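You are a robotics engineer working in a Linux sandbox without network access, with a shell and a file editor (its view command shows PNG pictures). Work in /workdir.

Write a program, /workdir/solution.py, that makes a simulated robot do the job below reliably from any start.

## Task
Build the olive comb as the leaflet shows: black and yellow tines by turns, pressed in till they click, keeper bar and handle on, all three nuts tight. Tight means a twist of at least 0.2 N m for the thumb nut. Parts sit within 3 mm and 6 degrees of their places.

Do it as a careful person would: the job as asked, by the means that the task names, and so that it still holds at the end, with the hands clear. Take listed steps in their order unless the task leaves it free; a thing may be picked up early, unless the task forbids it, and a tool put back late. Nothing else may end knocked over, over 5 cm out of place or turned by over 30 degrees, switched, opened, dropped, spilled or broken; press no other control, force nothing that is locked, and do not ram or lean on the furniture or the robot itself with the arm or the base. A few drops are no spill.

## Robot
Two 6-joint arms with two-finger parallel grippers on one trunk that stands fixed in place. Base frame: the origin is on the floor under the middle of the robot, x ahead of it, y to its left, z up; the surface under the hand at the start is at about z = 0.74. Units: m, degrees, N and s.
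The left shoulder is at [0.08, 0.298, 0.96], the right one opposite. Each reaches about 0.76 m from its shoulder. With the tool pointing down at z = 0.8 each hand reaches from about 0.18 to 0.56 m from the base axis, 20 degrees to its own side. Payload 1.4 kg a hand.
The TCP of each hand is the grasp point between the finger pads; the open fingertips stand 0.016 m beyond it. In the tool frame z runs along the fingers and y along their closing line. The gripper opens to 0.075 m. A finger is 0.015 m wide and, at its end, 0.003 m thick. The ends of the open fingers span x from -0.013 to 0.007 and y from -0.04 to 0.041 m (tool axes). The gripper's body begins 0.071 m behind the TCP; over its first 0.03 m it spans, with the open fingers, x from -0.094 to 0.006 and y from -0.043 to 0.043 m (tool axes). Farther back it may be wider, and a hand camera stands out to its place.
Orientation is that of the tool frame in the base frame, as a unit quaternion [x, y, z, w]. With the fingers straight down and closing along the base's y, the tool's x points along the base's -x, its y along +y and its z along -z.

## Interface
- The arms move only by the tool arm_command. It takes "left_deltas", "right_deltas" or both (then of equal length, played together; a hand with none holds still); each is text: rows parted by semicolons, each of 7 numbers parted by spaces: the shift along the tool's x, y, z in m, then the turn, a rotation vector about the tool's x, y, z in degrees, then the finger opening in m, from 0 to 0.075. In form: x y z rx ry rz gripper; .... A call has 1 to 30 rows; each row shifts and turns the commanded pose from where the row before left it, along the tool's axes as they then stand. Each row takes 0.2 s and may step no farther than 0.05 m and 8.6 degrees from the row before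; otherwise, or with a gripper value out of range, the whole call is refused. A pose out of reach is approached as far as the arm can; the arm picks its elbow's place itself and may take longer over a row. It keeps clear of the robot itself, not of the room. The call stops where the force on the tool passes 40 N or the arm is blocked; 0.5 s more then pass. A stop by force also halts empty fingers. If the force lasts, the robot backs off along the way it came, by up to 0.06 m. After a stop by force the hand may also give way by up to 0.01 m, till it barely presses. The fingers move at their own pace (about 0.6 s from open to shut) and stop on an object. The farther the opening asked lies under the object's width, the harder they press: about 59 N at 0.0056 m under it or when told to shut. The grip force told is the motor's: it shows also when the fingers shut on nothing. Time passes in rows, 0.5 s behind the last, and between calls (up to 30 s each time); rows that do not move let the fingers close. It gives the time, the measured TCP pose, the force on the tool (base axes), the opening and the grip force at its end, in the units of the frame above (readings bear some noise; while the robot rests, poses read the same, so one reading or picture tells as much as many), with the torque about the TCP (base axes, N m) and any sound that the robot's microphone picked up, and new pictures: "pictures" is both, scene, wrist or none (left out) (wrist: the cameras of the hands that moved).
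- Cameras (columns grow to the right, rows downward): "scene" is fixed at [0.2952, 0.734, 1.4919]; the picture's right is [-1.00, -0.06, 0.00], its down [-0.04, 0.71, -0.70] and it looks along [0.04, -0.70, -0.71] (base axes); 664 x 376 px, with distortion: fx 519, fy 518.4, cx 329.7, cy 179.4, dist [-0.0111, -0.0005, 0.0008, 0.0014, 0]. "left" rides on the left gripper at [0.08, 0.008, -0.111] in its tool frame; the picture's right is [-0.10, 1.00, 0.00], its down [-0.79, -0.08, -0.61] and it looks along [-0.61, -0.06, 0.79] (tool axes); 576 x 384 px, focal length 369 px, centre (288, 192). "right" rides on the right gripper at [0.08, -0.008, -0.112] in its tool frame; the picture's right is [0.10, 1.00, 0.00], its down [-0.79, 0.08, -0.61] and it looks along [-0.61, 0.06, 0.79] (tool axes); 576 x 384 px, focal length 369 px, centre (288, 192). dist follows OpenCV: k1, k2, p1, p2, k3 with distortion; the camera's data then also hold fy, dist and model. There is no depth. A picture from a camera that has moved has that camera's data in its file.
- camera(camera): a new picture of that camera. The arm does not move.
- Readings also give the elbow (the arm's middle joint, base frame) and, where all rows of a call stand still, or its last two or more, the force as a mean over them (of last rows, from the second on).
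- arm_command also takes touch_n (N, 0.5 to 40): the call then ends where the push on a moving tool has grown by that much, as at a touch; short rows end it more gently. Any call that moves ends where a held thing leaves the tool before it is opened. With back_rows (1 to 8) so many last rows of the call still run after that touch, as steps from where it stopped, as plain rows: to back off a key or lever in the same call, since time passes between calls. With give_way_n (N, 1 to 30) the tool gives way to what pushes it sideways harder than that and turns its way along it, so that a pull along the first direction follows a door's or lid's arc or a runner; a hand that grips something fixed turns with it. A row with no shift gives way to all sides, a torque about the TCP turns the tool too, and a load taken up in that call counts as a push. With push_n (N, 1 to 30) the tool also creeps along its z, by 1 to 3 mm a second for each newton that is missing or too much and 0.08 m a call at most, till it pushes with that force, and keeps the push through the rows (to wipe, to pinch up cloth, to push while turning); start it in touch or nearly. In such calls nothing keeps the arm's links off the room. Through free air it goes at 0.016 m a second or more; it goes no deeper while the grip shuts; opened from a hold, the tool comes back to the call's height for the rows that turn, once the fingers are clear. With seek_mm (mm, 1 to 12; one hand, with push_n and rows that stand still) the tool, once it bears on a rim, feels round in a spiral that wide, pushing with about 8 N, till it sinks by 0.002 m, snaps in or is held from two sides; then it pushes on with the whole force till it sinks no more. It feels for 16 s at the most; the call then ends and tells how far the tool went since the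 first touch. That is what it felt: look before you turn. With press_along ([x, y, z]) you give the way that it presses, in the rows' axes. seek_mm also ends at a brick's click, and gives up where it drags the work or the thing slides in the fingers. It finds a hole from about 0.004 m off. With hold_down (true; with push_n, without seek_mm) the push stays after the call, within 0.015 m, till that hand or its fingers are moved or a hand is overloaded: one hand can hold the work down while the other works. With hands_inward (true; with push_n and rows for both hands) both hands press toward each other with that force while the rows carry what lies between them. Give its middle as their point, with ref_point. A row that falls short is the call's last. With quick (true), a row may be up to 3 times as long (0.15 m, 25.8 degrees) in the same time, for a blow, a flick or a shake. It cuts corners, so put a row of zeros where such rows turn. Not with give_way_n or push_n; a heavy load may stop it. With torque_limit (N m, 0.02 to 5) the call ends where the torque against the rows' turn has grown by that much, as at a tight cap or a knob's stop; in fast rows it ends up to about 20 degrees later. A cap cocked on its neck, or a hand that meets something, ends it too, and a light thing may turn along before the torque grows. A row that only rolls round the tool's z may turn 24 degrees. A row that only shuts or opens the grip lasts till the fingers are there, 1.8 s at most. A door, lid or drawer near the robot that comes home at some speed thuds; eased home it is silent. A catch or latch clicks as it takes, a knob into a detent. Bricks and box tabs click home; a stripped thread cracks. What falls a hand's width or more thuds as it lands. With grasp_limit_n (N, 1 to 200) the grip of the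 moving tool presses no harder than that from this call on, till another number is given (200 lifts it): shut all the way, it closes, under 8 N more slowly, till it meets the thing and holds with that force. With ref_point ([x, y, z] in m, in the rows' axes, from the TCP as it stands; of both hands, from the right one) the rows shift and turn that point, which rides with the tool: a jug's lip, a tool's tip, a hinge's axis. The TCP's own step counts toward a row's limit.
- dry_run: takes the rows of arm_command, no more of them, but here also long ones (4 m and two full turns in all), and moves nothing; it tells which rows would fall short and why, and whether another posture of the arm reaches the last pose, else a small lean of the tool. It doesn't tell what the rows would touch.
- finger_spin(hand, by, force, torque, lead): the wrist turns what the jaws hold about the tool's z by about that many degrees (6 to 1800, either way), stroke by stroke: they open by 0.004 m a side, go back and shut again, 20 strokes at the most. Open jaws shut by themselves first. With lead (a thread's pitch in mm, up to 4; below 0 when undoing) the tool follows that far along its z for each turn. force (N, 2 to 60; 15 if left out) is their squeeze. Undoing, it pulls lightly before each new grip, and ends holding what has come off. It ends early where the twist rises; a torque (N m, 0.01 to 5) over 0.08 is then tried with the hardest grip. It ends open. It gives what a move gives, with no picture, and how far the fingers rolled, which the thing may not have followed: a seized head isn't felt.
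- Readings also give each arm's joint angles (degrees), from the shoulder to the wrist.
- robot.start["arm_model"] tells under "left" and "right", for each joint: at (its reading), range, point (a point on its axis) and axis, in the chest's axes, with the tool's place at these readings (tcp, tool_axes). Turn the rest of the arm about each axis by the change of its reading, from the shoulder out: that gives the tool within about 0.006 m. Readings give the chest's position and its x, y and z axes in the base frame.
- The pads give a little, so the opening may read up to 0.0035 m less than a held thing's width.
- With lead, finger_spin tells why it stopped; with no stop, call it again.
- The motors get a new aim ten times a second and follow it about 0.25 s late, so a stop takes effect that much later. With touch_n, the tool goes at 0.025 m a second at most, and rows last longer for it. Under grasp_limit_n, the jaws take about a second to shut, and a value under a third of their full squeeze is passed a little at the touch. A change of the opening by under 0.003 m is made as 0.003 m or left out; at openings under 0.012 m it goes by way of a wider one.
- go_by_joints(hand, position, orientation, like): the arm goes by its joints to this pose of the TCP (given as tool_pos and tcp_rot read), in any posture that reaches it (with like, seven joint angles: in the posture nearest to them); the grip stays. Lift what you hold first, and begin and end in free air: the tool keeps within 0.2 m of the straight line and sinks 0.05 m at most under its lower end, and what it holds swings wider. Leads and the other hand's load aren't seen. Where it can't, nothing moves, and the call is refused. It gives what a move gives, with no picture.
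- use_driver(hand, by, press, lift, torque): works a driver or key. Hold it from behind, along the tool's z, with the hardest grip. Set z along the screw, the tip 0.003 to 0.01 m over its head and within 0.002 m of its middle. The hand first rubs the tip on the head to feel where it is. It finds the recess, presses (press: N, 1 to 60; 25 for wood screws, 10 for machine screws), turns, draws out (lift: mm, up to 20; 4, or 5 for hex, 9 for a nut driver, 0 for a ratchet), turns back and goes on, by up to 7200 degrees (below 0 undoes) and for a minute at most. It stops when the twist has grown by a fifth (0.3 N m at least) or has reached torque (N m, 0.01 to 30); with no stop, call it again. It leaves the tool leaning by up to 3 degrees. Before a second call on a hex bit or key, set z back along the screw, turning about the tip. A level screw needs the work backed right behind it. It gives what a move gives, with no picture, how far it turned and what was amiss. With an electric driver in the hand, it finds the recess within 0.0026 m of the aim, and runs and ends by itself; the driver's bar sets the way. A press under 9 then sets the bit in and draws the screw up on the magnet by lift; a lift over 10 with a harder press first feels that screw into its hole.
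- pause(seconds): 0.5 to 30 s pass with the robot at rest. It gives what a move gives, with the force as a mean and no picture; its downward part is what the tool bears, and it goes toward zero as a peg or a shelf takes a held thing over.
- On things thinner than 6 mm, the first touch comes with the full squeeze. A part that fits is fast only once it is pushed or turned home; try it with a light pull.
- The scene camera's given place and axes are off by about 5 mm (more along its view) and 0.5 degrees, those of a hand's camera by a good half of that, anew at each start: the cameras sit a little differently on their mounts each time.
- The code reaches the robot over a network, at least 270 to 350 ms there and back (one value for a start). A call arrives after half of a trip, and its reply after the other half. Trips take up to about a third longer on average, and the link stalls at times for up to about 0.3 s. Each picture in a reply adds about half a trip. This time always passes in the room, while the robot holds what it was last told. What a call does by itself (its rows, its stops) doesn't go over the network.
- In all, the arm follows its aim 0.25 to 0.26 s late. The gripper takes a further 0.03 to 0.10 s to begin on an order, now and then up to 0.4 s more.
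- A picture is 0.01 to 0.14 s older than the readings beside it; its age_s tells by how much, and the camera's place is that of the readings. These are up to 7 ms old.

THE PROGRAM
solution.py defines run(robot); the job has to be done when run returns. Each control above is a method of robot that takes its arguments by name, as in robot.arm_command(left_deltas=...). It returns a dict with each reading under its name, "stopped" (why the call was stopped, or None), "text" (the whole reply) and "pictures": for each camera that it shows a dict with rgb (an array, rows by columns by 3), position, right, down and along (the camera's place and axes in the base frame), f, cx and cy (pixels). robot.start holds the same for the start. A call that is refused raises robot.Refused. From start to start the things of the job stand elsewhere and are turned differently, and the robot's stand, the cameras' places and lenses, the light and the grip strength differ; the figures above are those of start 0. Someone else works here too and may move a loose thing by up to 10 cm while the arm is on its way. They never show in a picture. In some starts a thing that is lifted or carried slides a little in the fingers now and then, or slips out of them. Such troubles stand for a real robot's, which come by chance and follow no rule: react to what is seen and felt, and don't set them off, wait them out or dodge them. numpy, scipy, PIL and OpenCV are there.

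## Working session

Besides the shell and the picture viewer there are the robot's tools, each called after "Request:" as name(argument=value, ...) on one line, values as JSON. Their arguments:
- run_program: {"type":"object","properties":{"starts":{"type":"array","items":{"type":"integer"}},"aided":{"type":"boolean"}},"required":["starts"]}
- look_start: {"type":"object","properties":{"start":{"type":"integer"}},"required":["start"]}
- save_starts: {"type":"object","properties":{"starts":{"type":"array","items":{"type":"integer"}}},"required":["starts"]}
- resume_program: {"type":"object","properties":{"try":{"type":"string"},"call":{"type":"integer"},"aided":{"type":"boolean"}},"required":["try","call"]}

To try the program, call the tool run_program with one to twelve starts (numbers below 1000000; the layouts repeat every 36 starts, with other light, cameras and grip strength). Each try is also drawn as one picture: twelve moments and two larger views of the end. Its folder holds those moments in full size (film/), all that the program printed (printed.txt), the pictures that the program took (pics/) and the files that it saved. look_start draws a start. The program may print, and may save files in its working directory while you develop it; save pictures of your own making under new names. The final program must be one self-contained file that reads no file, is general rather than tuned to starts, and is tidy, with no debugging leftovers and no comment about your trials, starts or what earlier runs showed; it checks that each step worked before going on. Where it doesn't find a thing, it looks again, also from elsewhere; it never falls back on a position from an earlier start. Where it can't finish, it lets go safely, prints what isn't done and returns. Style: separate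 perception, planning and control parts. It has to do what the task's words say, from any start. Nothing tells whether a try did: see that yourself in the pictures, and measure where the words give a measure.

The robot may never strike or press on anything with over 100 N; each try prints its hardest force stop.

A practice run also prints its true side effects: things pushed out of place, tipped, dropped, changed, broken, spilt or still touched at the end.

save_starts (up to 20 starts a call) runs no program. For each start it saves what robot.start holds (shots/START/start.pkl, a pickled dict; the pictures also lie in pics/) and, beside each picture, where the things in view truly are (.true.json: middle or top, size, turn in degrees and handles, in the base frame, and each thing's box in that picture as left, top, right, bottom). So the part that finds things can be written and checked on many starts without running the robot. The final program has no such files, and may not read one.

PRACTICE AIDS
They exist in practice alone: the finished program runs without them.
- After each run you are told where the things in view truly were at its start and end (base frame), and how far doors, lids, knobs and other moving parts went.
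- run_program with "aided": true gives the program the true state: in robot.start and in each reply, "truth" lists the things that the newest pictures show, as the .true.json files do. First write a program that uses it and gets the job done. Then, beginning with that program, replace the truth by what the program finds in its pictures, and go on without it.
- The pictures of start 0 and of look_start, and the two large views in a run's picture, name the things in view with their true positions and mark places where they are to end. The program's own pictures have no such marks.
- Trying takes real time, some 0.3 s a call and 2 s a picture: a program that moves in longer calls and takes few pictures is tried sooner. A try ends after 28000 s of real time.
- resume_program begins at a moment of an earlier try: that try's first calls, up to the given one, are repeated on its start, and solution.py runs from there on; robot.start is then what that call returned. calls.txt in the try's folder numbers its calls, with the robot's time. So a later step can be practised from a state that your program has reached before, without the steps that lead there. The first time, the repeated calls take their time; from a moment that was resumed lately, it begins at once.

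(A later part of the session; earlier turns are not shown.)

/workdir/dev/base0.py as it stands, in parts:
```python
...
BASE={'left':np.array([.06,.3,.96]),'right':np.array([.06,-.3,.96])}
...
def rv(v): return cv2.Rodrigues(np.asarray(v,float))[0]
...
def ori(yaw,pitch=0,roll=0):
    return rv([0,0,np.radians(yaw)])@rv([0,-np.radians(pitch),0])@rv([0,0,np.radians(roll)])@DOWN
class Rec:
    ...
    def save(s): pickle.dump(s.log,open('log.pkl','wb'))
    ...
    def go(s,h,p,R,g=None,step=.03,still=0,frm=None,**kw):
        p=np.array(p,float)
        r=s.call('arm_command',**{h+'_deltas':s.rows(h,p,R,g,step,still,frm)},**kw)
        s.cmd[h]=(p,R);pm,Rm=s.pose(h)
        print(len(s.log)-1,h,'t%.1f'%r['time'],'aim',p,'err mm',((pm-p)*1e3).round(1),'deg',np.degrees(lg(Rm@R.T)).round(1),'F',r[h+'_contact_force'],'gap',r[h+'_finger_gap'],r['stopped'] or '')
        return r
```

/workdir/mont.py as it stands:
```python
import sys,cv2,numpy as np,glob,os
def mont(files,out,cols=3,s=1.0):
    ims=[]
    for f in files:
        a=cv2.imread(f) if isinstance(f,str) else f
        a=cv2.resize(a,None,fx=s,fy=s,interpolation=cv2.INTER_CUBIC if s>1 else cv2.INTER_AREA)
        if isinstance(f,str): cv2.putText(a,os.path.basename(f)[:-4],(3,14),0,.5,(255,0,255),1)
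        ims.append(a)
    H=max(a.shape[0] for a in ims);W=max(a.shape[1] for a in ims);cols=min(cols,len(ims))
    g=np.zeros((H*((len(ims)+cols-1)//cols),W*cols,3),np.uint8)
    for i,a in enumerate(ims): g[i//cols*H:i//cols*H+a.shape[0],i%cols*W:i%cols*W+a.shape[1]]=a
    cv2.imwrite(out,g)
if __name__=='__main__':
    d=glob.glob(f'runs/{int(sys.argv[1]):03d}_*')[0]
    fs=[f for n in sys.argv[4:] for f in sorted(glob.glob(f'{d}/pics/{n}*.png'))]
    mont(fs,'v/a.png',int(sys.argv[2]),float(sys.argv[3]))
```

View /workdir/v/a.png

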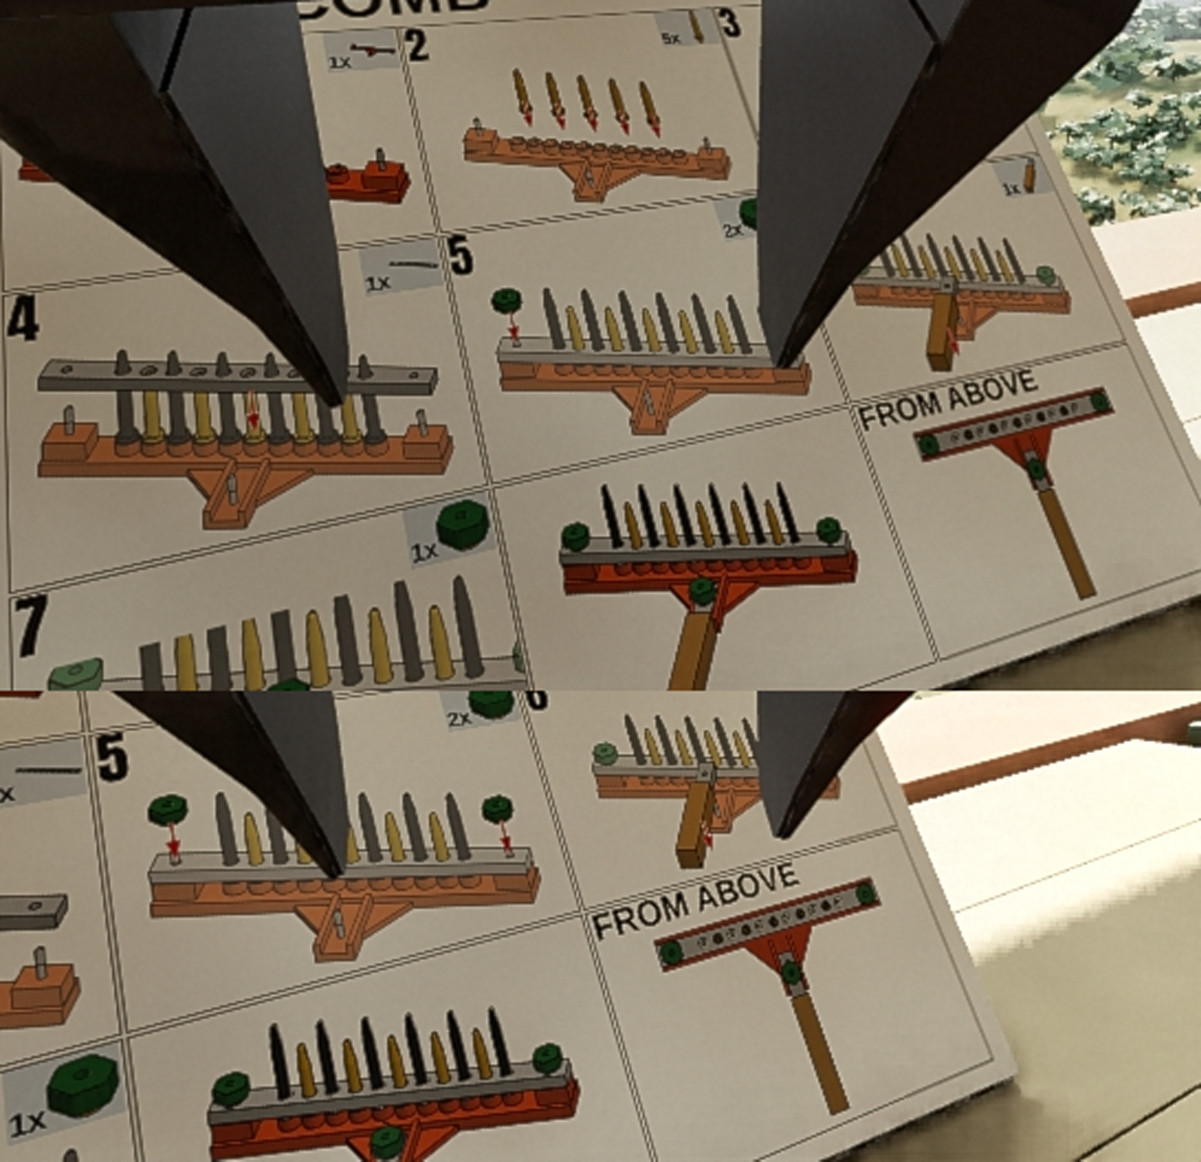

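```bash
cd /workdir && cat >> dev/base0.py <<'E'
LIM=np.radians([[-140,140],[-88,118],[-88,85],[-178,-2],[-88,88],[-118,118]])
def ik(side,p,R):
    W=p-BASE[side]-R@np.array([.044,0,.1663]);q1=np.arctan2(W[1],W[0])
    pit,q5,q6=Rot.from_matrix(rv([0,0,-q1])@R@DOWN).as_euler('YXZ')
    r=np.hypot(W[0],W[1])-.02+.074*np.sin(pit);z=W[2]+.074*np.cos(pit)
    a,b=.264,np.hypot(.245,.06);c=(r*r+z*z-a*a-b*b)/(2*a*b)
    if abs(c)>.985: return None
    e=np.arccos(c);q2=np.arctan2(r,z)-np.arctan2(b*np.sin(e),a+b*np.cos(e));q3=e-np.arctan2(.245,.06)
    q=np.array([q1,q2,q3,pit-q2-q3,q5,q6])
    if np.any(q<LIM[:,0]+.03) or np.any(q>LIM[:,1]-.03): return None
    return q
E
cat > dev/e2.py <<'E'
def run(robot):
    b=Rec(robot);rng=np.random.default_rng(int(abs(robot.start['left_tool_pos'][1])*1e4))
    park={'left':([.25,.5,.97],ori(45,10)),'right':([.25,-.5,.97],ori(-45,10))}
    try:
        for h in park: r=b.go(h,*park[h],pictures='both')
        T=r['truth']+robot.start['truth']
        def views(h,name,n,zs,spread,yw=80):
            ts=[t for t in T if t['name']==name]
            if not ts: return
            poses=[]
            for k in range(2000):
                t=ts[rng.integers(len(ts))];c=np.array(t['centre']);a=np.radians(t['yaw']+(90 if 'handle' in name else 0))
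                p=c+np.array([np.cos(a),np.sin(a),0])*rng.uniform(-spread,spread);p[2]=rng.uniform(*zs)
                az=np.degrees(np.arctan2(*(p-BASE[h])[1::-1]))
                R=ori(az,rng.choice([0,0,15,30]),rng.uniform(-yw,yw))
                d=R@np.array([-.45,0,1]);p=p-d*(p[2]-c[2]-.03)/-d[2]*np.array([1,1,0])
                if ik(h,p,R) is not None: poses.append((np.arctan2(-R[1,0],-R[0,0]),p,R))
                if len(poses)==n: break
            for i,(_,p,R) in enumerate(sorted(poses,key=lambda x:x[0])):
                for p1,R1 in [b.cmd[h],(p,R)]:
                    b.go(h,[p1[0],p1[1],max(p1[2],.89)],R1)
                b.go(h,p,R,still=2,pictures='wrist')
        def home(h):
            p1,R1=b.cmd[h];b.go(h,[p1[0],p1[1],max(p1[2],.89)],R1);b.go(h,*park[h])
        views('left','long tine',9,(.875,.92),0.)
        views('left','comb head',9,(.875,.89),.1)
        home('left')
        views('right','comb head',7,(.83,.88),.1)
        views('right','keeper bar',6,(.79,.9),.1)
        views('right','comb handle',6,(.80,.85),.06)
        views('right','thumb nut',3,(.79,.82),.0)
        home('right')
        for h in park:
            for g in [.05,.025,0.012,0]: b.go(h,*park[h],g=g,still=3,pictures='wrist')
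    finally: b.save()
E
cat dev/base0.py dev/e2.py > solution.py
```

```text
(no output)
```

Request:
run_program(starts=[0,2,11,25], aided=true)

```text
start 0: the program ran to its end; ended at 230 s after 134 calls; force stops 0; side effects: none; picture: runs/005_start0/film.png
truly, at the start (base frame, m): comb head middle [0.46, 0.048, 0.767], turned -94.0 degrees; keeper bar middle [0.285, -0.254, 0.746], turned -79.0 degrees; comb handle middle [0.419, -0.246, 0.753], turned -25.0 degrees; long tine middle [0.336, 0.356, 0.794], turned -93.0 degrees; long tine middle [0.334, 0.32, 0.794], turned -93.0 degrees; long tine middle [0.332, 0.284, 0.794], turned -93.0 degrees; long tine middle [0.33, 0.248, 0.794], turned -93.0 degrees; long tine middle [0.329, 0.212, 0.794], turned -93.0 degrees; long tine middle [0.327, 0.176, 0.794], turned -93.0 degrees; short tine middle [0.287, 0.341, 0.783], turned -93.0 degrees; short tine middle [0.285, 0.305, 0.783], turned -93.0 degrees; short tine middle [0.283, 0.269, 0.783], turned -93.0 degrees; short tine middle [0.282, 0.233, 0.783], turned -93.0 degrees; short tine middle [0.28, 0.197, 0.783], turned -93.0 degrees; thumb nut middle [0.624, -0.1, 0.748], turned 83.0 degrees; thumb nut middle [0.466, -0.409, 0.748], turned -91.0 degrees
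truly, at the end (base frame, m): comb head middle [0.46, 0.048, 0.767], turned -94.0 degrees; keeper bar middle [0.285, -0.254, 0.746], turned -79.0 degrees; comb handle middle [0.419, -0.246, 0.753], turned -25.0 degrees; long tine middle [0.336, 0.356, 0.794], turned -93.0 degrees; long tine middle [0.33, 0.248, 0.794], turned -93.0 degrees; long tine middle [0.329, 0.212, 0.794], turned -93.0 degrees; long tine middle [0.327, 0.176, 0.794], turned -93.0 degrees; thumb nut middle [0.624, -0.1, 0.748], turned 83.0 degrees; thumb nut middle [0.466, -0.409, 0.748], turned -91.0 degrees; thumb nut middle [0.399, -0.468, 0.748], turned 85.0 degrees; tine board middle [0.307, 0.268, 0.748], turned -93.0 degrees
1 -0.2414  0.8388] err mm [-30.7   8.3  76.3] deg [ 11.9   2.3 -29.5] F [-0.3, -0.4, 0.8] gap 0.0751 
116 right t192.0 aim [ 0.4021 -0.2414  0.89  ] err mm [-32.7  -2.1  71.1] deg [ 11.5   2.5 -29.8] F [-0.8, 0.7, -2.3] gap 0.0751 
117 right t194.7 aim [ 0.6091 -0.1073  0.89  ] err mm [   4.2 -120.    75.4] deg [ 10.8   2.8 -29.4] F [-7.1, -0.3, -2.3] gap 0.0751 
118 right t196.7 aim [ 0.6091 -0.1073  0.7901] err mm [   9.8 -103.1   85.8] deg [ 11.9   1.8 -29.4] F [0.2, 0.1, 0.9] gap 0.0751 
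119 right t198.8 aim [ 0.6091 -0.1073  0.89  ] err mm [   8.2 -120.5   86.9] deg [ 11.8   1.  -29.6] F [-11.0, -0.8, -2.4] gap 0.0751 
120 right t200.0 aim [ 0.5828 -0.1205  0.89  ] err mm [   4.9 -108.8   75.3] deg [ 11.4   2.3 -29.6] F [10.0, 0.7, 3.9] gap 0.0751 
121 right t201.8 aim [ 0.5828 -0.1205  0.8116] err mm [  5.6 -92.5  85. ] deg [ 11.6   2.  -29. ] F [0.2, -0.1, 1.7] gap 0.0751 
122 right t203.4 aim [ 0.5828 -0.1205  0.89  ] err mm [   4.1 -107.4   73.6] deg [ 11.    2.8 -29.6] F [-7.7, -0.6, -2.8] gap 0.0751 
123 right t207.2 aim [ 0.3915 -0.4758  0.89  ] err mm [-144.4   38.    31.3] deg [ 11.5   2.4 -29.5] F [-3.6, 2.9, -2.2] gap 0.0751 
124 right t209.1 aim [ 0.3915 -0.4758  0.802 ] err mm [-144.9   53.7   35. ] deg [ 11.3   2.3 -29.5] F [-0.3, -0.7, 1.1] gap 0.0751 
125 right t210.8 aim [ 0.3915 -0.4758  0.89  ] err mm [-145.5   39.2   29.5] deg [ 11.7   2.8 -29.6] F [-0.9, 1.4, -4.1] gap 0.0751 
126 right t214.0 aim [ 0.25 -0.5   0.97] err mm [-139.8   93.8   37.5] deg [ 11.8   2.3 -29.2] F [1.2, 0.3, -1.6] gap 0.0751 
127 left t215.9 aim [0.25 0.5  0.97] err mm [ 0.6 -0.7 -0.1] deg [-0.3 -0.3 -0.2] F [-1.8, -1.7, -1.5] gap 0.05 
128 left t217.9 aim [0.25 0.5  0.97] err mm [ 0.4 -0.4 -0.1] deg [-0.3 -0.3 -0.2] F [0.2, -0.1, 0.8] gap 0.0252 
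129 left t220.0 aim [0.25 0.5  0.97] err mm [0.  0.  0.2] deg [-0.3 -0.3 -0. ] F [0.3, 0.4, 0.7] gap 0.0118 
130 left t222.0 aim [0.25 0.5  0.97] err mm [ 0.2 -0.2  0.1] deg [-0.3 -0.3 -0.2] F [0.3, -0.2, 0.3] gap 0.0 
131 right t224.0 aim [ 0.25 -0.5   0.97] err mm [-140.3   93.9   37.4] deg [ 11.8   2.6 -29.1] F [-0.3, 0.8, -0.6] gap 0.05 
132 right t226.0 aim [ 0.25 -0.5   0.97] err mm [-140.4   93.3   37.9] deg [ 11.7   2.5 -29.4] F [0.2, 0.6, -0.5] gap 0.0252 
133 right t228.1 aim [ 0.25 -0.5   0.97] err mm [-140.4   93.6   37.9] deg [ 11.7   2.6 -29.4] F [-0.6, 1.0, -1.1] gap 0.0118 
134 right t230.1 aim [ 0.25 -0.5   0.97] err mm [-140.6   93.6   38.2] deg [ 11.5   2.3 -29.4] F [-0.4, -0.7, -0.3] gap 0.0

start 2: the program ran to its end; ended at 208 s after 134 calls; force stops 0; side effects: none; picture: runs/005_start2/film.png
truly, at the start (base frame, m): comb head middle [0.483, -0.196, 0.767], turned -165.0 degrees; keeper bar middle [0.329, -0.482, 0.746], turned -82.0 degrees; comb handle middle [0.478, -0.445, 0.753], turned 27.0 degrees; long tine middle [0.576, 0.188, 0.794], turned -103.0 degrees; long tine middle [0.568, 0.153, 0.794], turned -103.0 degrees; long tine middle [0.56, 0.118, 0.794], turned -103.0 degrees; long tine middle [0.552, 0.082, 0.794], turned -103.0 degrees; long tine middle [0.544, 0.047, 0.794], turned -103.0 degrees; long tine middle [0.536, 0.012, 0.794], turned -103.0 degrees; short tine middle [0.525, 0.181, 0.783], turned -103.0 degrees; short tine middle [0.517, 0.146, 0.783], turned -103.0 degrees; short tine middle [0.509, 0.111, 0.783], turned -103.0 degrees; short tine middle [0.501, 0.076, 0.783], turned -103.0 degrees; short tine middle [0.493, 0.041, 0.783], turned -103.0 degrees; thumb nut middle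 [0.624, -0.399, 0.748], turned 77.0 degrees; thumb nut middle [0.501, -0.61, 0.748], turned 87.0 degrees
truly, at the end (base frame, m): comb head middle [0.483, -0.196, 0.767], turned -165.0 degrees; keeper bar middle [0.329, -0.482, 0.746], turned -82.0 degrees; comb handle middle [0.478, -0.445, 0.753], turned 27.0 degrees; long tine middle [0.576, 0.188, 0.794], turned -103.0 degrees; long tine middle [0.568, 0.153, 0.794], turned -103.0 degrees; long tine middle [0.56, 0.118, 0.794], turned -103.0 degrees; long tine middle [0.552, 0.082, 0.794], turned -103.0 degrees; long tine middle [0.544, 0.047, 0.794], turned -103.0 degrees; long tine middle [0.536, 0.012, 0.794], turned -103.0 degrees; short tine middle [0.525, 0.181, 0.783], turned -103.0 degrees; short tine middle [0.517, 0.146, 0.783], turned -103.0 degrees; short tine middle [0.509, 0.111, 0.783], turned -103.0 degrees; short tine middle [0.501, 0.076, 0.783], turned -103.0 degrees; short tine middle [0.493, 0.041, 0.783], turned -103.0 degrees; thumb nut middle [0.624, -0.399, 0.748], turned 77.0 degrees; thumb nut middle [0.501, -0.61, 0.748], turned 87.0 degrees
.3  340.    58.3] deg [  2.  -17.6 133.2] F [0.5, -0.2, 1.2] gap 0.0749 
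116 right t170.2 aim [ 0.461  -0.4389  0.89  ] err mm [-242.3  319.9   52.9] deg [  2.  -16.7 133.5] F [-1.2, 1.7, -2.9] gap 0.0749 
117 right t174.1 aim [ 0.4898 -0.5838  0.89  ] err mm [-188.   583.2   87.7] deg [  1.4 -16.7 133.7] F [-4.6, -3.2, -1.9] gap 0.0749 
118 right t175.9 aim [ 0.4898 -0.5838  0.8175] err mm [-179.8  600.7   93.7] deg [  1.3 -17.4 133.5] F [0.6, -0.6, 0.2] gap 0.0749 
119 right t177.4 aim [ 0.4898 -0.5838  0.89  ] err mm [-187.7  583.8   85. ] deg [  1.5 -16.5 133.3] F [0.8, 1.8, -2.4] gap 0.0749 
120 right t179.8 aim [ 0.6091 -0.3857  0.89  ] err mm [-530.3  337.4   60.8] deg [  2.  -16.7 133.2] F [2.0, 1.7, -1.9] gap 0.0749 
121 right t181.2 aim [ 0.6091 -0.3857  0.8057] err mm [-527.   351.8   83.3] deg [  2.  -16.8 133. ] F [-1.7, -0.1, 4.4] gap 0.0749 
122 right t182.8 aim [ 0.6091 -0.3857  0.89  ] err mm [-531.3  332.2   74.1] deg [  1.7 -16.6 133.4] F [1.9, 0.9, -3.7] gap 0.0749 
123 right t185.2 aim [ 0.5896 -0.3953  0.89  ] err mm [-491.8  336.6   77.6] deg [  1.3 -17.2 133.1] F [-2.1, 1.9, 2.4] gap 0.0749 
124 right t186.6 aim [ 0.5896 -0.3953  0.803 ] err mm [-486.4  354.3   88.3] deg [  1.7 -16.9 132.9] F [-2.3, -2.2, 6.7] gap 0.0749 
125 right t188.2 aim [ 0.5896 -0.3953  0.89  ] err mm [-492.9  333.9   79.2] deg [  1.6 -16.8 133.4] F [-1.5, -1.0, -5.2] gap 0.0749 
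126 right t191.7 aim [ 0.25 -0.5   0.97] err mm [153.2 253.8  63.6] deg [  1.7 -17.3 133.9] F [-7.5, -1.5, -5.7] gap 0.0749 
127 left t193.5 aim [0.25 0.5  0.97] err mm [ 131.3 -391.1  -42.3] deg [-16.7   7.5  50.6] F [0.6, 0.0, -0.7] gap 0.0499 
128 left t195.5 aim [0.25 0.5  0.97] err mm [ 130.4 -390.7  -42.5] deg [-16.5   7.7  50.7] F [0.6, 1.3, -0.9] gap 0.025 
129 left t197.5 aim [0.25 0.5  0.97] err mm [ 130.8 -390.5  -42.4] deg [-16.6   7.7  50.8] F [0.7, 0.2, 0.0] gap 0.012 
130 left t199.5 aim [0.25 0.5  0.97] err mm [ 130.8 -390.7  -42.2] deg [-16.6   7.7  50.7] F [2.1, -0.9, -0.1] gap 0.0 
131 right t201.5 aim [ 0.25 -0.5   0.97] err mm [154.1 251.8  63.8] deg [  1.3 -17.2 133.3] F [0.9, -0.8, 1.4] gap 0.0499 
132 right t203.4 aim [ 0.25 -0.5   0.97] err mm [153.2 251.9  63.6] deg [  1.6 -17.  133.3] F [-1.1, -0.6, -1.3] gap 0.025 
133 right t205.4 aim [ 0.25 -0.5   0.97] err mm [153.3 251.5  63.6] deg [  1.6 -17.  133.3] F [-1.9, -0.4, -0.7] gap 0.012 
134 right t207.4 aim [ 0.25 -0.5   0.97] err mm [153.1 251.2  63.6] deg [  1.6 -17.  133.3] F [-1.5, 0.7, -1.4] gap 0.0

start 11: the program ran to its end; ended at 225 s after 134 calls; force stops 0; side effects: none; picture: runs/005_start11/film.png
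truly, at the start (base frame, m): comb head middle [0.423, -0.053, 0.767], turned -100.0 degrees; keeper bar middle [0.239, -0.279, 0.746], turned -103.0 degrees; comb handle middle [0.339, -0.355, 0.753], turned 169.0 degrees; long tine middle [0.497, 0.35, 0.794], turned -119.0 degrees; long tine middle [0.48, 0.318, 0.794], turned -119.0 degrees; long tine middle [0.462, 0.287, 0.794], turned -119.0 degrees; long tine middle [0.444, 0.255, 0.794], turned -119.0 degrees; long tine middle [0.427, 0.224, 0.794], turned -119.0 degrees; long tine middle [0.409, 0.193, 0.794], turned -119.0 degrees; short tine middle [0.447, 0.357, 0.783], turned -119.0 degrees; short tine middle [0.429, 0.326, 0.783], turned -119.0 degrees; short tine middle [0.411, 0.295, 0.783], turned -119.0 degrees; short tine middle [0.394, 0.263, 0.783], turned -119.0 degrees; short tine middle [0.376, 0.232, 0.783], turned -119.0 degrees; thumb nut middle [0.514, -0.32, 0.748], turned 20.0 degrees; thumb nut middle [0.536, -0.395, 0.748], turned 138.0 degrees
truly, at the end (base frame, m): comb head middle [0.423, -0.053, 0.767], turned -100.0 degrees; keeper bar middle [0.239, -0.279, 0.746], turned -103.0 degrees; comb handle middle [0.339, -0.355, 0.753], turned 169.0 degrees; long tine middle [0.497, 0.35, 0.794], turned -119.0 degrees; long tine middle [0.48, 0.318, 0.794], turned -119.0 degrees; long tine middle [0.462, 0.287, 0.794], turned -119.0 degrees; long tine middle [0.444, 0.255, 0.794], turned -119.0 degrees; long tine middle [0.427, 0.224, 0.794], turned -119.0 degrees; long tine middle [0.409, 0.193, 0.794], turned -119.0 degrees; short tine middle [0.447, 0.357, 0.783], turned -119.0 degrees; short tine middle [0.429, 0.326, 0.783], turned -119.0 degrees; short tine middle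 [0.411, 0.295, 0.783], turned -119.0 degrees; short tine middle [0.394, 0.263, 0.783], turned -119.0 degrees; short tine middle [0.376, 0.232, 0.783], turned -119.0 degrees; thumb nut middle [0.514, -0.32, 0.748], turned 20.0 degrees; thumb nut middle [0.536, -0.395, 0.748], turned 138.0 degrees
.   1.5 -4.8] F [-5.6, 0.8, -2.7] gap 0.0751 
115 right t183.5 aim [ 0.3094 -0.4037  0.8179] err mm [27.5 67.8 51.3] deg [ 0.   1.3 -4.9] F [1.5, 0.2, 0.6] gap 0.0751 
116 right t185.2 aim [ 0.3094 -0.4037  0.89  ] err mm [27.2 66.5 47. ] deg [-0.1  2.2 -4.9] F [-6.1, 1.3, -3.8] gap 0.0751 
117 right t188.0 aim [ 0.5262 -0.385   0.89  ] err mm [-1.4 47.3 42. ] deg [-5.  -6.3 17.3] F [12.5, -2.0, 0.1] gap 0.0751 
118 right t189.9 aim [ 0.5262 -0.385   0.8091] err mm [-25.2  45.3  42.4] deg [-3.5 -0.4 17. ] F [2.6, -0.1, 1.4] gap 0.0751 
119 right t191.6 aim [ 0.5262 -0.385   0.89  ] err mm [-3.1 45.1 43.5] deg [-4.9 -6.2 16.8] F [-15.4, 2.1, -7.0] gap 0.0751 
120 right t193.1 aim [ 0.5037 -0.4402  0.89  ] err mm [-8.2 45.3 44.2] deg [-3.7 -0.1 16.9] F [11.5, -2.2, 2.0] gap 0.0751 
121 right t195.0 aim [ 0.5037 -0.4402  0.8136] err mm [-6.2 43.1 49.5] deg [-3.9 -0.7 17. ] F [1.5, -0.8, 1.1] gap 0.0751 
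122 right t196.7 aim [ 0.5037 -0.4402  0.89  ] err mm [-11.   45.8  41. ] deg [-3.6  0.  17.1] F [-3.6, 1.3, -2.4] gap 0.0751 
123 right t200.7 aim [ 0.5115 -0.3311  0.89  ] err mm [-41.   42.8  38.4] deg [-3.1 -0.4 16.6] F [8.2, 1.9, 1.4] gap 0.0751 
124 right t202.6 aim [ 0.5115 -0.3311  0.8032] err mm [-39.3  39.3  44.4] deg [-3.2 -0.9 17.1] F [-1.6, -0.3, 0.1] gap 0.0751 
125 right t204.2 aim [ 0.5115 -0.3311  0.89  ] err mm [-41.8  42.6  36.5] deg [-3.2 -0.  17.2] F [-7.2, -1.8, -3.1] gap 0.0751 
126 right t208.3 aim [ 0.25 -0.5   0.97] err mm [ 18.1 -20.7  47.7] deg [-3.3 -0.  17.9] F [3.8, -2.4, 0.7] gap 0.0751 
127 left t210.2 aim [0.25 0.5  0.97] err mm [ 165.4 -191.9  -79. ] deg [-35.3  27.2  94.8] F [2.2, 1.3, -0.7] gap 0.05 
128 left t212.2 aim [0.25 0.5  0.97] err mm [ 165.3 -191.8  -79.1] deg [-35.3  27.2  94.8] F [2.2, 1.4, -0.2] gap 0.0252 
129 left t214.1 aim [0.25 0.5  0.97] err mm [ 165.2 -191.8  -79.2] deg [-35.3  27.2  94.8] F [2.7, 1.2, -0.9] gap 0.0119 
130 left t216.1 aim [0.25 0.5  0.97] err mm [ 165.2 -191.7  -79.2] deg [-35.3  27.2  94.8] F [1.4, 0.7, 0.1] gap 0.0 
131 right t218.2 aim [ 0.25 -0.5   0.97] err mm [ 18.1 -21.   47.8] deg [-3.3 -0.2 17.7] F [0.6, -0.3, -1.3] gap 0.05 
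132 right t220.2 aim [ 0.25 -0.5   0.97] err mm [ 18.3 -20.8  47.8] deg [-3.2 -0.2 17.4] F [0.4, 0.0, -1.0] gap 0.0252 
133 right t222.2 aim [ 0.25 -0.5   0.97] err mm [ 18.5 -20.6  48. ] deg [-3.3 -0.3 17.4] F [1.0, -0.6, -0.1] gap 0.0119 
134 right t224.3 aim [ 0.25 -0.5   0.97] err mm [ 18.2 -20.7  48.2] deg [-3.4 -0.4 17.4] F [0.2, -0.2, 0.5] gap 0.0

start 25: the program ran to its end; ended at 230 s after 134 calls; force stops 1, the hardest at 40 N; side effects: none; picture: runs/005_start25/film.png
truly, at the start (base frame, m): comb head middle [0.44, 0.18, 0.767], turned -96.0 degrees; keeper bar middle [0.272, -0.183, 0.746], turned 96.0 degrees; comb handle middle [0.419, -0.19, 0.753], turned -37.0 degrees; long tine middle [0.332, 0.286, 0.794], turned -91.0 degrees; long tine middle [0.331, 0.25, 0.794], turned -91.0 degrees; long tine middle [0.33, 0.214, 0.794], turned -91.0 degrees; long tine middle [0.329, 0.178, 0.794], turned -91.0 degrees; long tine middle [0.328, 0.142, 0.794], turned -91.0 degrees; long tine middle [0.328, 0.106, 0.794], turned -91.0 degrees; short tine middle [0.283, 0.269, 0.783], turned -91.0 degrees; short tine middle [0.283, 0.233, 0.783], turned -91.0 degrees; short tine middle [0.282, 0.197, 0.783], turned -91.0 degrees; short tine middle [0.281, 0.161, 0.783], turned -91.0 degrees; short tine middle [0.28, 0.125, 0.783], turned -91.0 degrees; thumb nut middle [0.521, -0.228, 0.748], turned 59.0 degrees; thumb nut middle [0.498, -0.326, 0.748], turned 70.0 degrees
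truly, at the end (base frame, m): comb head middle [0.44, 0.18, 0.767], turned -96.0 degrees; keeper bar middle [0.272, -0.183, 0.746], turned 96.0 degrees; comb handle middle [0.419, -0.19, 0.753], turned -37.0 degrees; long tine middle [0.332, 0.286, 0.794], turned -91.0 degrees; long tine middle [0.331, 0.25, 0.794], turned -91.0 degrees; long tine middle [0.33, 0.214, 0.794], turned -91.0 degrees; long tine middle [0.329, 0.178, 0.794], turned -91.0 degrees; long tine middle [0.328, 0.142, 0.794], turned -91.0 degrees; long tine middle [0.328, 0.106, 0.794], turned -91.0 degrees; short tine middle [0.283, 0.269, 0.783], turned -91.0 degrees; short tine middle [0.283, 0.233, 0.783], turned -91.0 degrees; short tine middle [0.282, 0.197, 0.783], turned -91.0 degrees; short tine middle [0.281, 0.161, 0.783], turned -91.0 degrees; short tine middle [0.28, 0.125, 0.783], turned -91.0 degrees; thumb nut middle [0.521, -0.228, 0.748], turned 59.0 degrees; thumb nut middle [0.498, -0.326, 0.748], turned 70.0 degrees
 [ 0.3831 -0.2414  0.89  ] err mm [ 21.6 -54.  -43. ] deg [ -2.5  15.6 -22.7] F [0.9, 0.4, -1.6] gap 0.0749 
117 right t197.9 aim [ 0.4923 -0.3151  0.89  ] err mm [-13.5 -90.2 -57.7] deg [ -2.5  14.5 -22.4] F [12.3, -2.9, 0.6] gap 0.0749 
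118 right t199.4 aim [ 0.4923 -0.3151  0.8054] err mm [-33.9 -86.6 -38.2] deg [ -2.1  16.1 -22.6] F [0.7, 0.4, 1.5] gap 0.0749 stopped in row 4 (right hand): the force on the tool passed its limit at 40 N (the readings are from after the stop); the commanded pose is now the measured one
119 right t201.0 aim [ 0.4923 -0.3151  0.89  ] err mm [-11.  -91.7 -58.3] deg [ -2.5  14.1 -22.5] F [-5.2, 1.8, -0.8] gap 0.0749 
120 right t202.2 aim [ 0.4926 -0.3231  0.89  ] err mm [-11.9 -84.9 -59.9] deg [ -5.9  13.  -50.4] F [-2.0, 0.1, -1.1] gap 0.0749 
121 right t204.2 aim [ 0.4926 -0.3231  0.7916] err mm [-37.3 -79.4 -27.8] deg [ -5.1  13.6 -49.8] F [8.6, -2.5, 11.2] gap 0.0746 
122 right t206.0 aim [ 0.4926 -0.3231  0.89  ] err mm [-18.4 -81.4 -59.7] deg [ -5.3  14.4 -50. ] F [-4.5, 1.3, -2.0] gap 0.0749 
123 right t207.6 aim [ 0.4991 -0.2282  0.89  ] err mm [  51.4 -127.9  -78.2] deg [ -4.2  12.9 -53.3] F [-5.8, 0.8, 0.4] gap 0.0749 
124 right t209.4 aim [ 0.4991 -0.2282  0.8051] err mm [  27.1 -123.5  -44.3] deg [ -4.4  13.7 -53.1] F [11.3, -1.9, 9.6] gap 0.0746 
125 right t210.9 aim [ 0.4991 -0.2282  0.89  ] err mm [  48.5 -127.3  -79.9] deg [ -4.4  13.6 -53.2] F [-8.6, 1.3, -0.5] gap 0.0749 
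126 right t214.2 aim [ 0.25 -0.5   0.97] err mm [-10.3 173.9   2.7] deg [ -4.9  15.5 -48.5] F [1.5, 1.6, 2.5] gap 0.0749 
127 left t216.0 aim [0.25 0.5  0.97] err mm [ 0.8 -0.6  0.1] deg [ 0.4 -0.  -0.2] F [0.3, -0.4, 0.5] gap 0.0499 
128 left t217.9 aim [0.25 0.5  0.97] err mm [ 0.9 -0.7  0.1] deg [ 0.4 -0.  -0.3] F [-0.7, -0.8, -0.3] gap 0.025 
129 left t219.9 aim [0.25 0.5  0.97] err mm [ 0.9 -0.7  0.1] deg [ 0.4 -0.  -0.3] F [-0.1, -0.2, 0.0] gap 0.012 
130 left t221.9 aim [0.25 0.5  0.97] err mm [ 0.6 -0.4  0.1] deg [ 0.5  0.  -0.2] F [0.7, 0.1, 0.2] gap 0.0 
131 right t223.8 aim [ 0.25 -0.5   0.97] err mm [-10.3 174.1   2.9] deg [ -4.8  15.5 -48.5] F [1.8, -0.1, 1.1] gap 0.0499 
132 right t225.7 aim [ 0.25 -0.5   0.97] err mm [-10.3 173.6   2.9] deg [ -4.8  15.5 -48.7] F [1.5, 0.4, 0.3] gap 0.025 
133 right t227.7 aim [ 0.25 -0.5   0.97] err mm [-10.4 173.5   2.9] deg [ -4.8  15.5 -48.7] F [1.7, 0.5, 0.3] gap 0.012 
134 right t229.6 aim [ 0.25 -0.5   0.97] err mm [-10.4 173.6   2.9] deg [ -4.8  15.6 -48.5] F [1.9, 0.0, 1.1] gap 0.0
```

```bash
ls /workdir/runs
```

```text
003_start5
004_start0
005_start0
005_start11
005_start2
005_start25
```

```bash
cd /workdir && python3 -c "
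import pickle,glob
for f in sorted(glob.glob('runs/005*/log.pkl')):
    L=pickle.load(open(f,'rb'));n=0
    for i,(name,kw,r) in enumerate(L):
        ex=[l for l in r['text'].split('\n') if not l.startswith(('time','left_','right_','chest','left joints','right joints','pictures'))]
        if ex and n<3: print(f[9:17],i,r['stopped'],str(ex)[:420]);n+=1
print(r.keys())
"; grep -v 'err mm \[ *-\?[0-9]\.[0-9]\? \+-\?[0-9]\.[0-9]\? \+-\?[0-9]\.[0-9]\? *\]' runs/005_start0/printed.txt | head -2
```

```text
start0/l 60 None ['right hand out of reach, approached as far as the arm can: row 18 (row 18: joint 4 at its end (1 is at the shoulder); short by 0.008 m and 1.0 degrees)']
start0/l 69 None ["right hand out of reach, approached as far as the arm can: row 4 (row 4: the arm can't take that pose from this posture; short by 0.012 m and 1.0 degrees)"]
start0/l 84 None ["right hand out of reach, approached as far as the arm can: row 3 (row 3: the arm would meet the robot's body; short by 0.006 m and 2.0 degrees)"]
start11/ 31 None ['left hand out of reach, approached as far as the arm can: row 5 (row 5: joint 6 at its end (1 is at the shoulder); short by 0.009 m and 5.0 degrees)']
start11/ 34 None ['left hand out of reach, approached as far as the arm can: row 1 (row 1: joint 6 at its end (1 is at the shoulder); short by 0.015 m and 6.0 degrees)']
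start11/ 37 None ['left hand out of reach, approached as far as the arm can: row 1 (row 1: joint 6 at its end (1 is at the shoulder); short by 0.023 m and 8.0 degrees)']
start2/l 31 None ['left hand out of reach, approached as far as the arm can: row 6 (row 6: joint 6 at its end (1 is at the shoulder); short by 0.004 m and 3.0 degrees)']
start2/l 34 None ['left hand out of reach, approached as far as the arm can: row 1 (row 1: joint 6 at its end (1 is at the shoulder); short by 0.029 m and 7.0 degrees)']
start2/l 37 None ['left hand out of reach, approached as far as the arm can: row 1 (row 1: joint 6 at its end (1 is at the shoulder); short by 0.009 m and 6.0 degrees)']
start25/ 87 None ["right hand out of reach, approached as far as the arm can: row 4 (row 4: the arm would meet the robot's body; short by 0.016 m and 8.0 degrees)"]
start25/ 88 None ["right hand out of reach, approached as far as the arm can: row 1 (row 1: the arm would meet the robot's body; short by 0.019 m and 0.0 degrees)"]
start25/ 111 None ['right hand out of reach, approached as far as the arm can: row 6 (row 6: joint 4 at its end (1 is at the shoulder); short by 0.008 m and 4.0 degrees)']
dict_keys(['stopped', 'text', 'time', 'left_tool_pos', 'left_tcp_rot', 'left_contact_force', 'left_mean force', 'left_ft_torque', 'left_finger_gap', 'left_gripper_force', 'left_joint angles', 'left_elbow', 'right_tool_pos', 'right_tcp_rot', 'right_contact_force', 'right_mean force', 'right_ft_torque', 'right_finger_gap', 'right_gripper_force', 'right_joint angles', 'right_elbow', "right joints allow a turn about the tool's z of", 'chest position', 'chest axes', 'stops so far', 'truth', 'pictures'])
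60 right t100.5 aim [ 0.4332 -0.0075  0.89  ] err mm [ -3.3 -10.2   2.7] deg [-0.6 -0.1 -1.2] F [-9.0, -6.8, -1.5] gap 0.0751 
69 right t114.6 aim [0.449 0.078 0.89 ] err mm [ -3.3 -18.9   6.9] deg [-0.2  0.  -1.1] F [0.0, 0.4, -0.3] gap 0.0751 
```

```bash
cd /workdir && cat > dev/data.py <<'E'
import pickle,glob,numpy as np,cv2,sys
sys.path.insert(0,'/workdir')
from mont import mont
def load(run):
    return pickle.load(open(glob.glob(f'/workdir/runs/{run}/log.pkl')[0],'rb'))
def pics(run):
    L=load(run);out=[]
    for i,(n,kw,r) in enumerate(L):
        for c,p in (r.get('pictures') or {}).items():
            if c!='scene': out.append((i,c,p,r))
    return out
def lab(rgb,s):
    a=np.ascontiguousarray(rgb[...,::-1]);cv2.putText(a,str(s),(3,25),0,.9,(255,0,255),2);return a
E
cd dev; python3 -c "
from data import *
A=[]
for run in ['005_start0','005_start25']:
    P=pics(run)
    A+=[lab(p['rgb'],run[9:]+':'+str(i)) for i,c,p,r in P if 3<i<125]
mont(A,'../v/a.png',9,.33)
"
```

```text
(no output)
```

View /workdir/v/a.png

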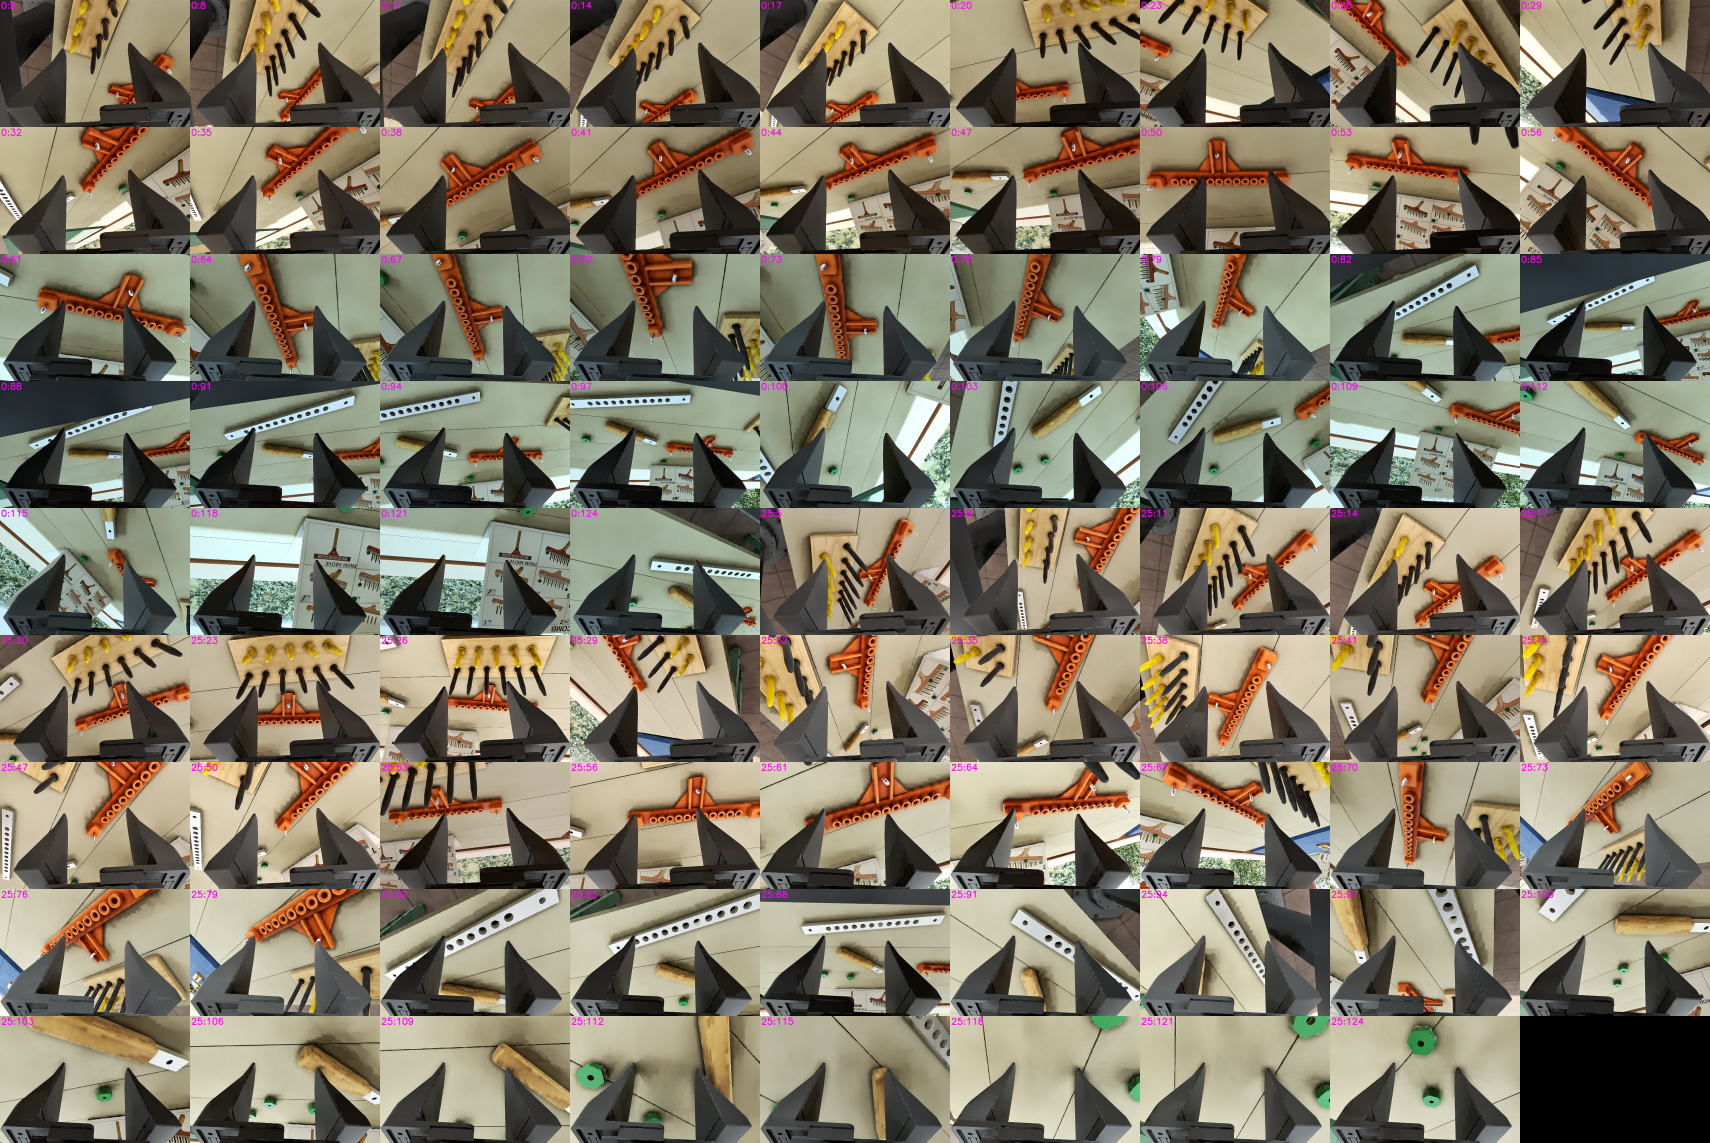

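```bash
cd /workdir/dev; python3 -c "
from data import *
def g(run,i): return [p['rgb'][...,::-1] for k,c,p,r in pics('005_start%d'%run) if k==i][0]
A=[g(0,38)[20:250,150:490],g(25,76)[0:230,100:440],g(25,53)[0:230,30:370],g(25,109)[60:290,200:540],g(25,112)[80:310,0:340],g(0,103)[0:230,200:540]]
mont(A,'../v/a.png',2,2.4)
"
```

```text
(no output)
```

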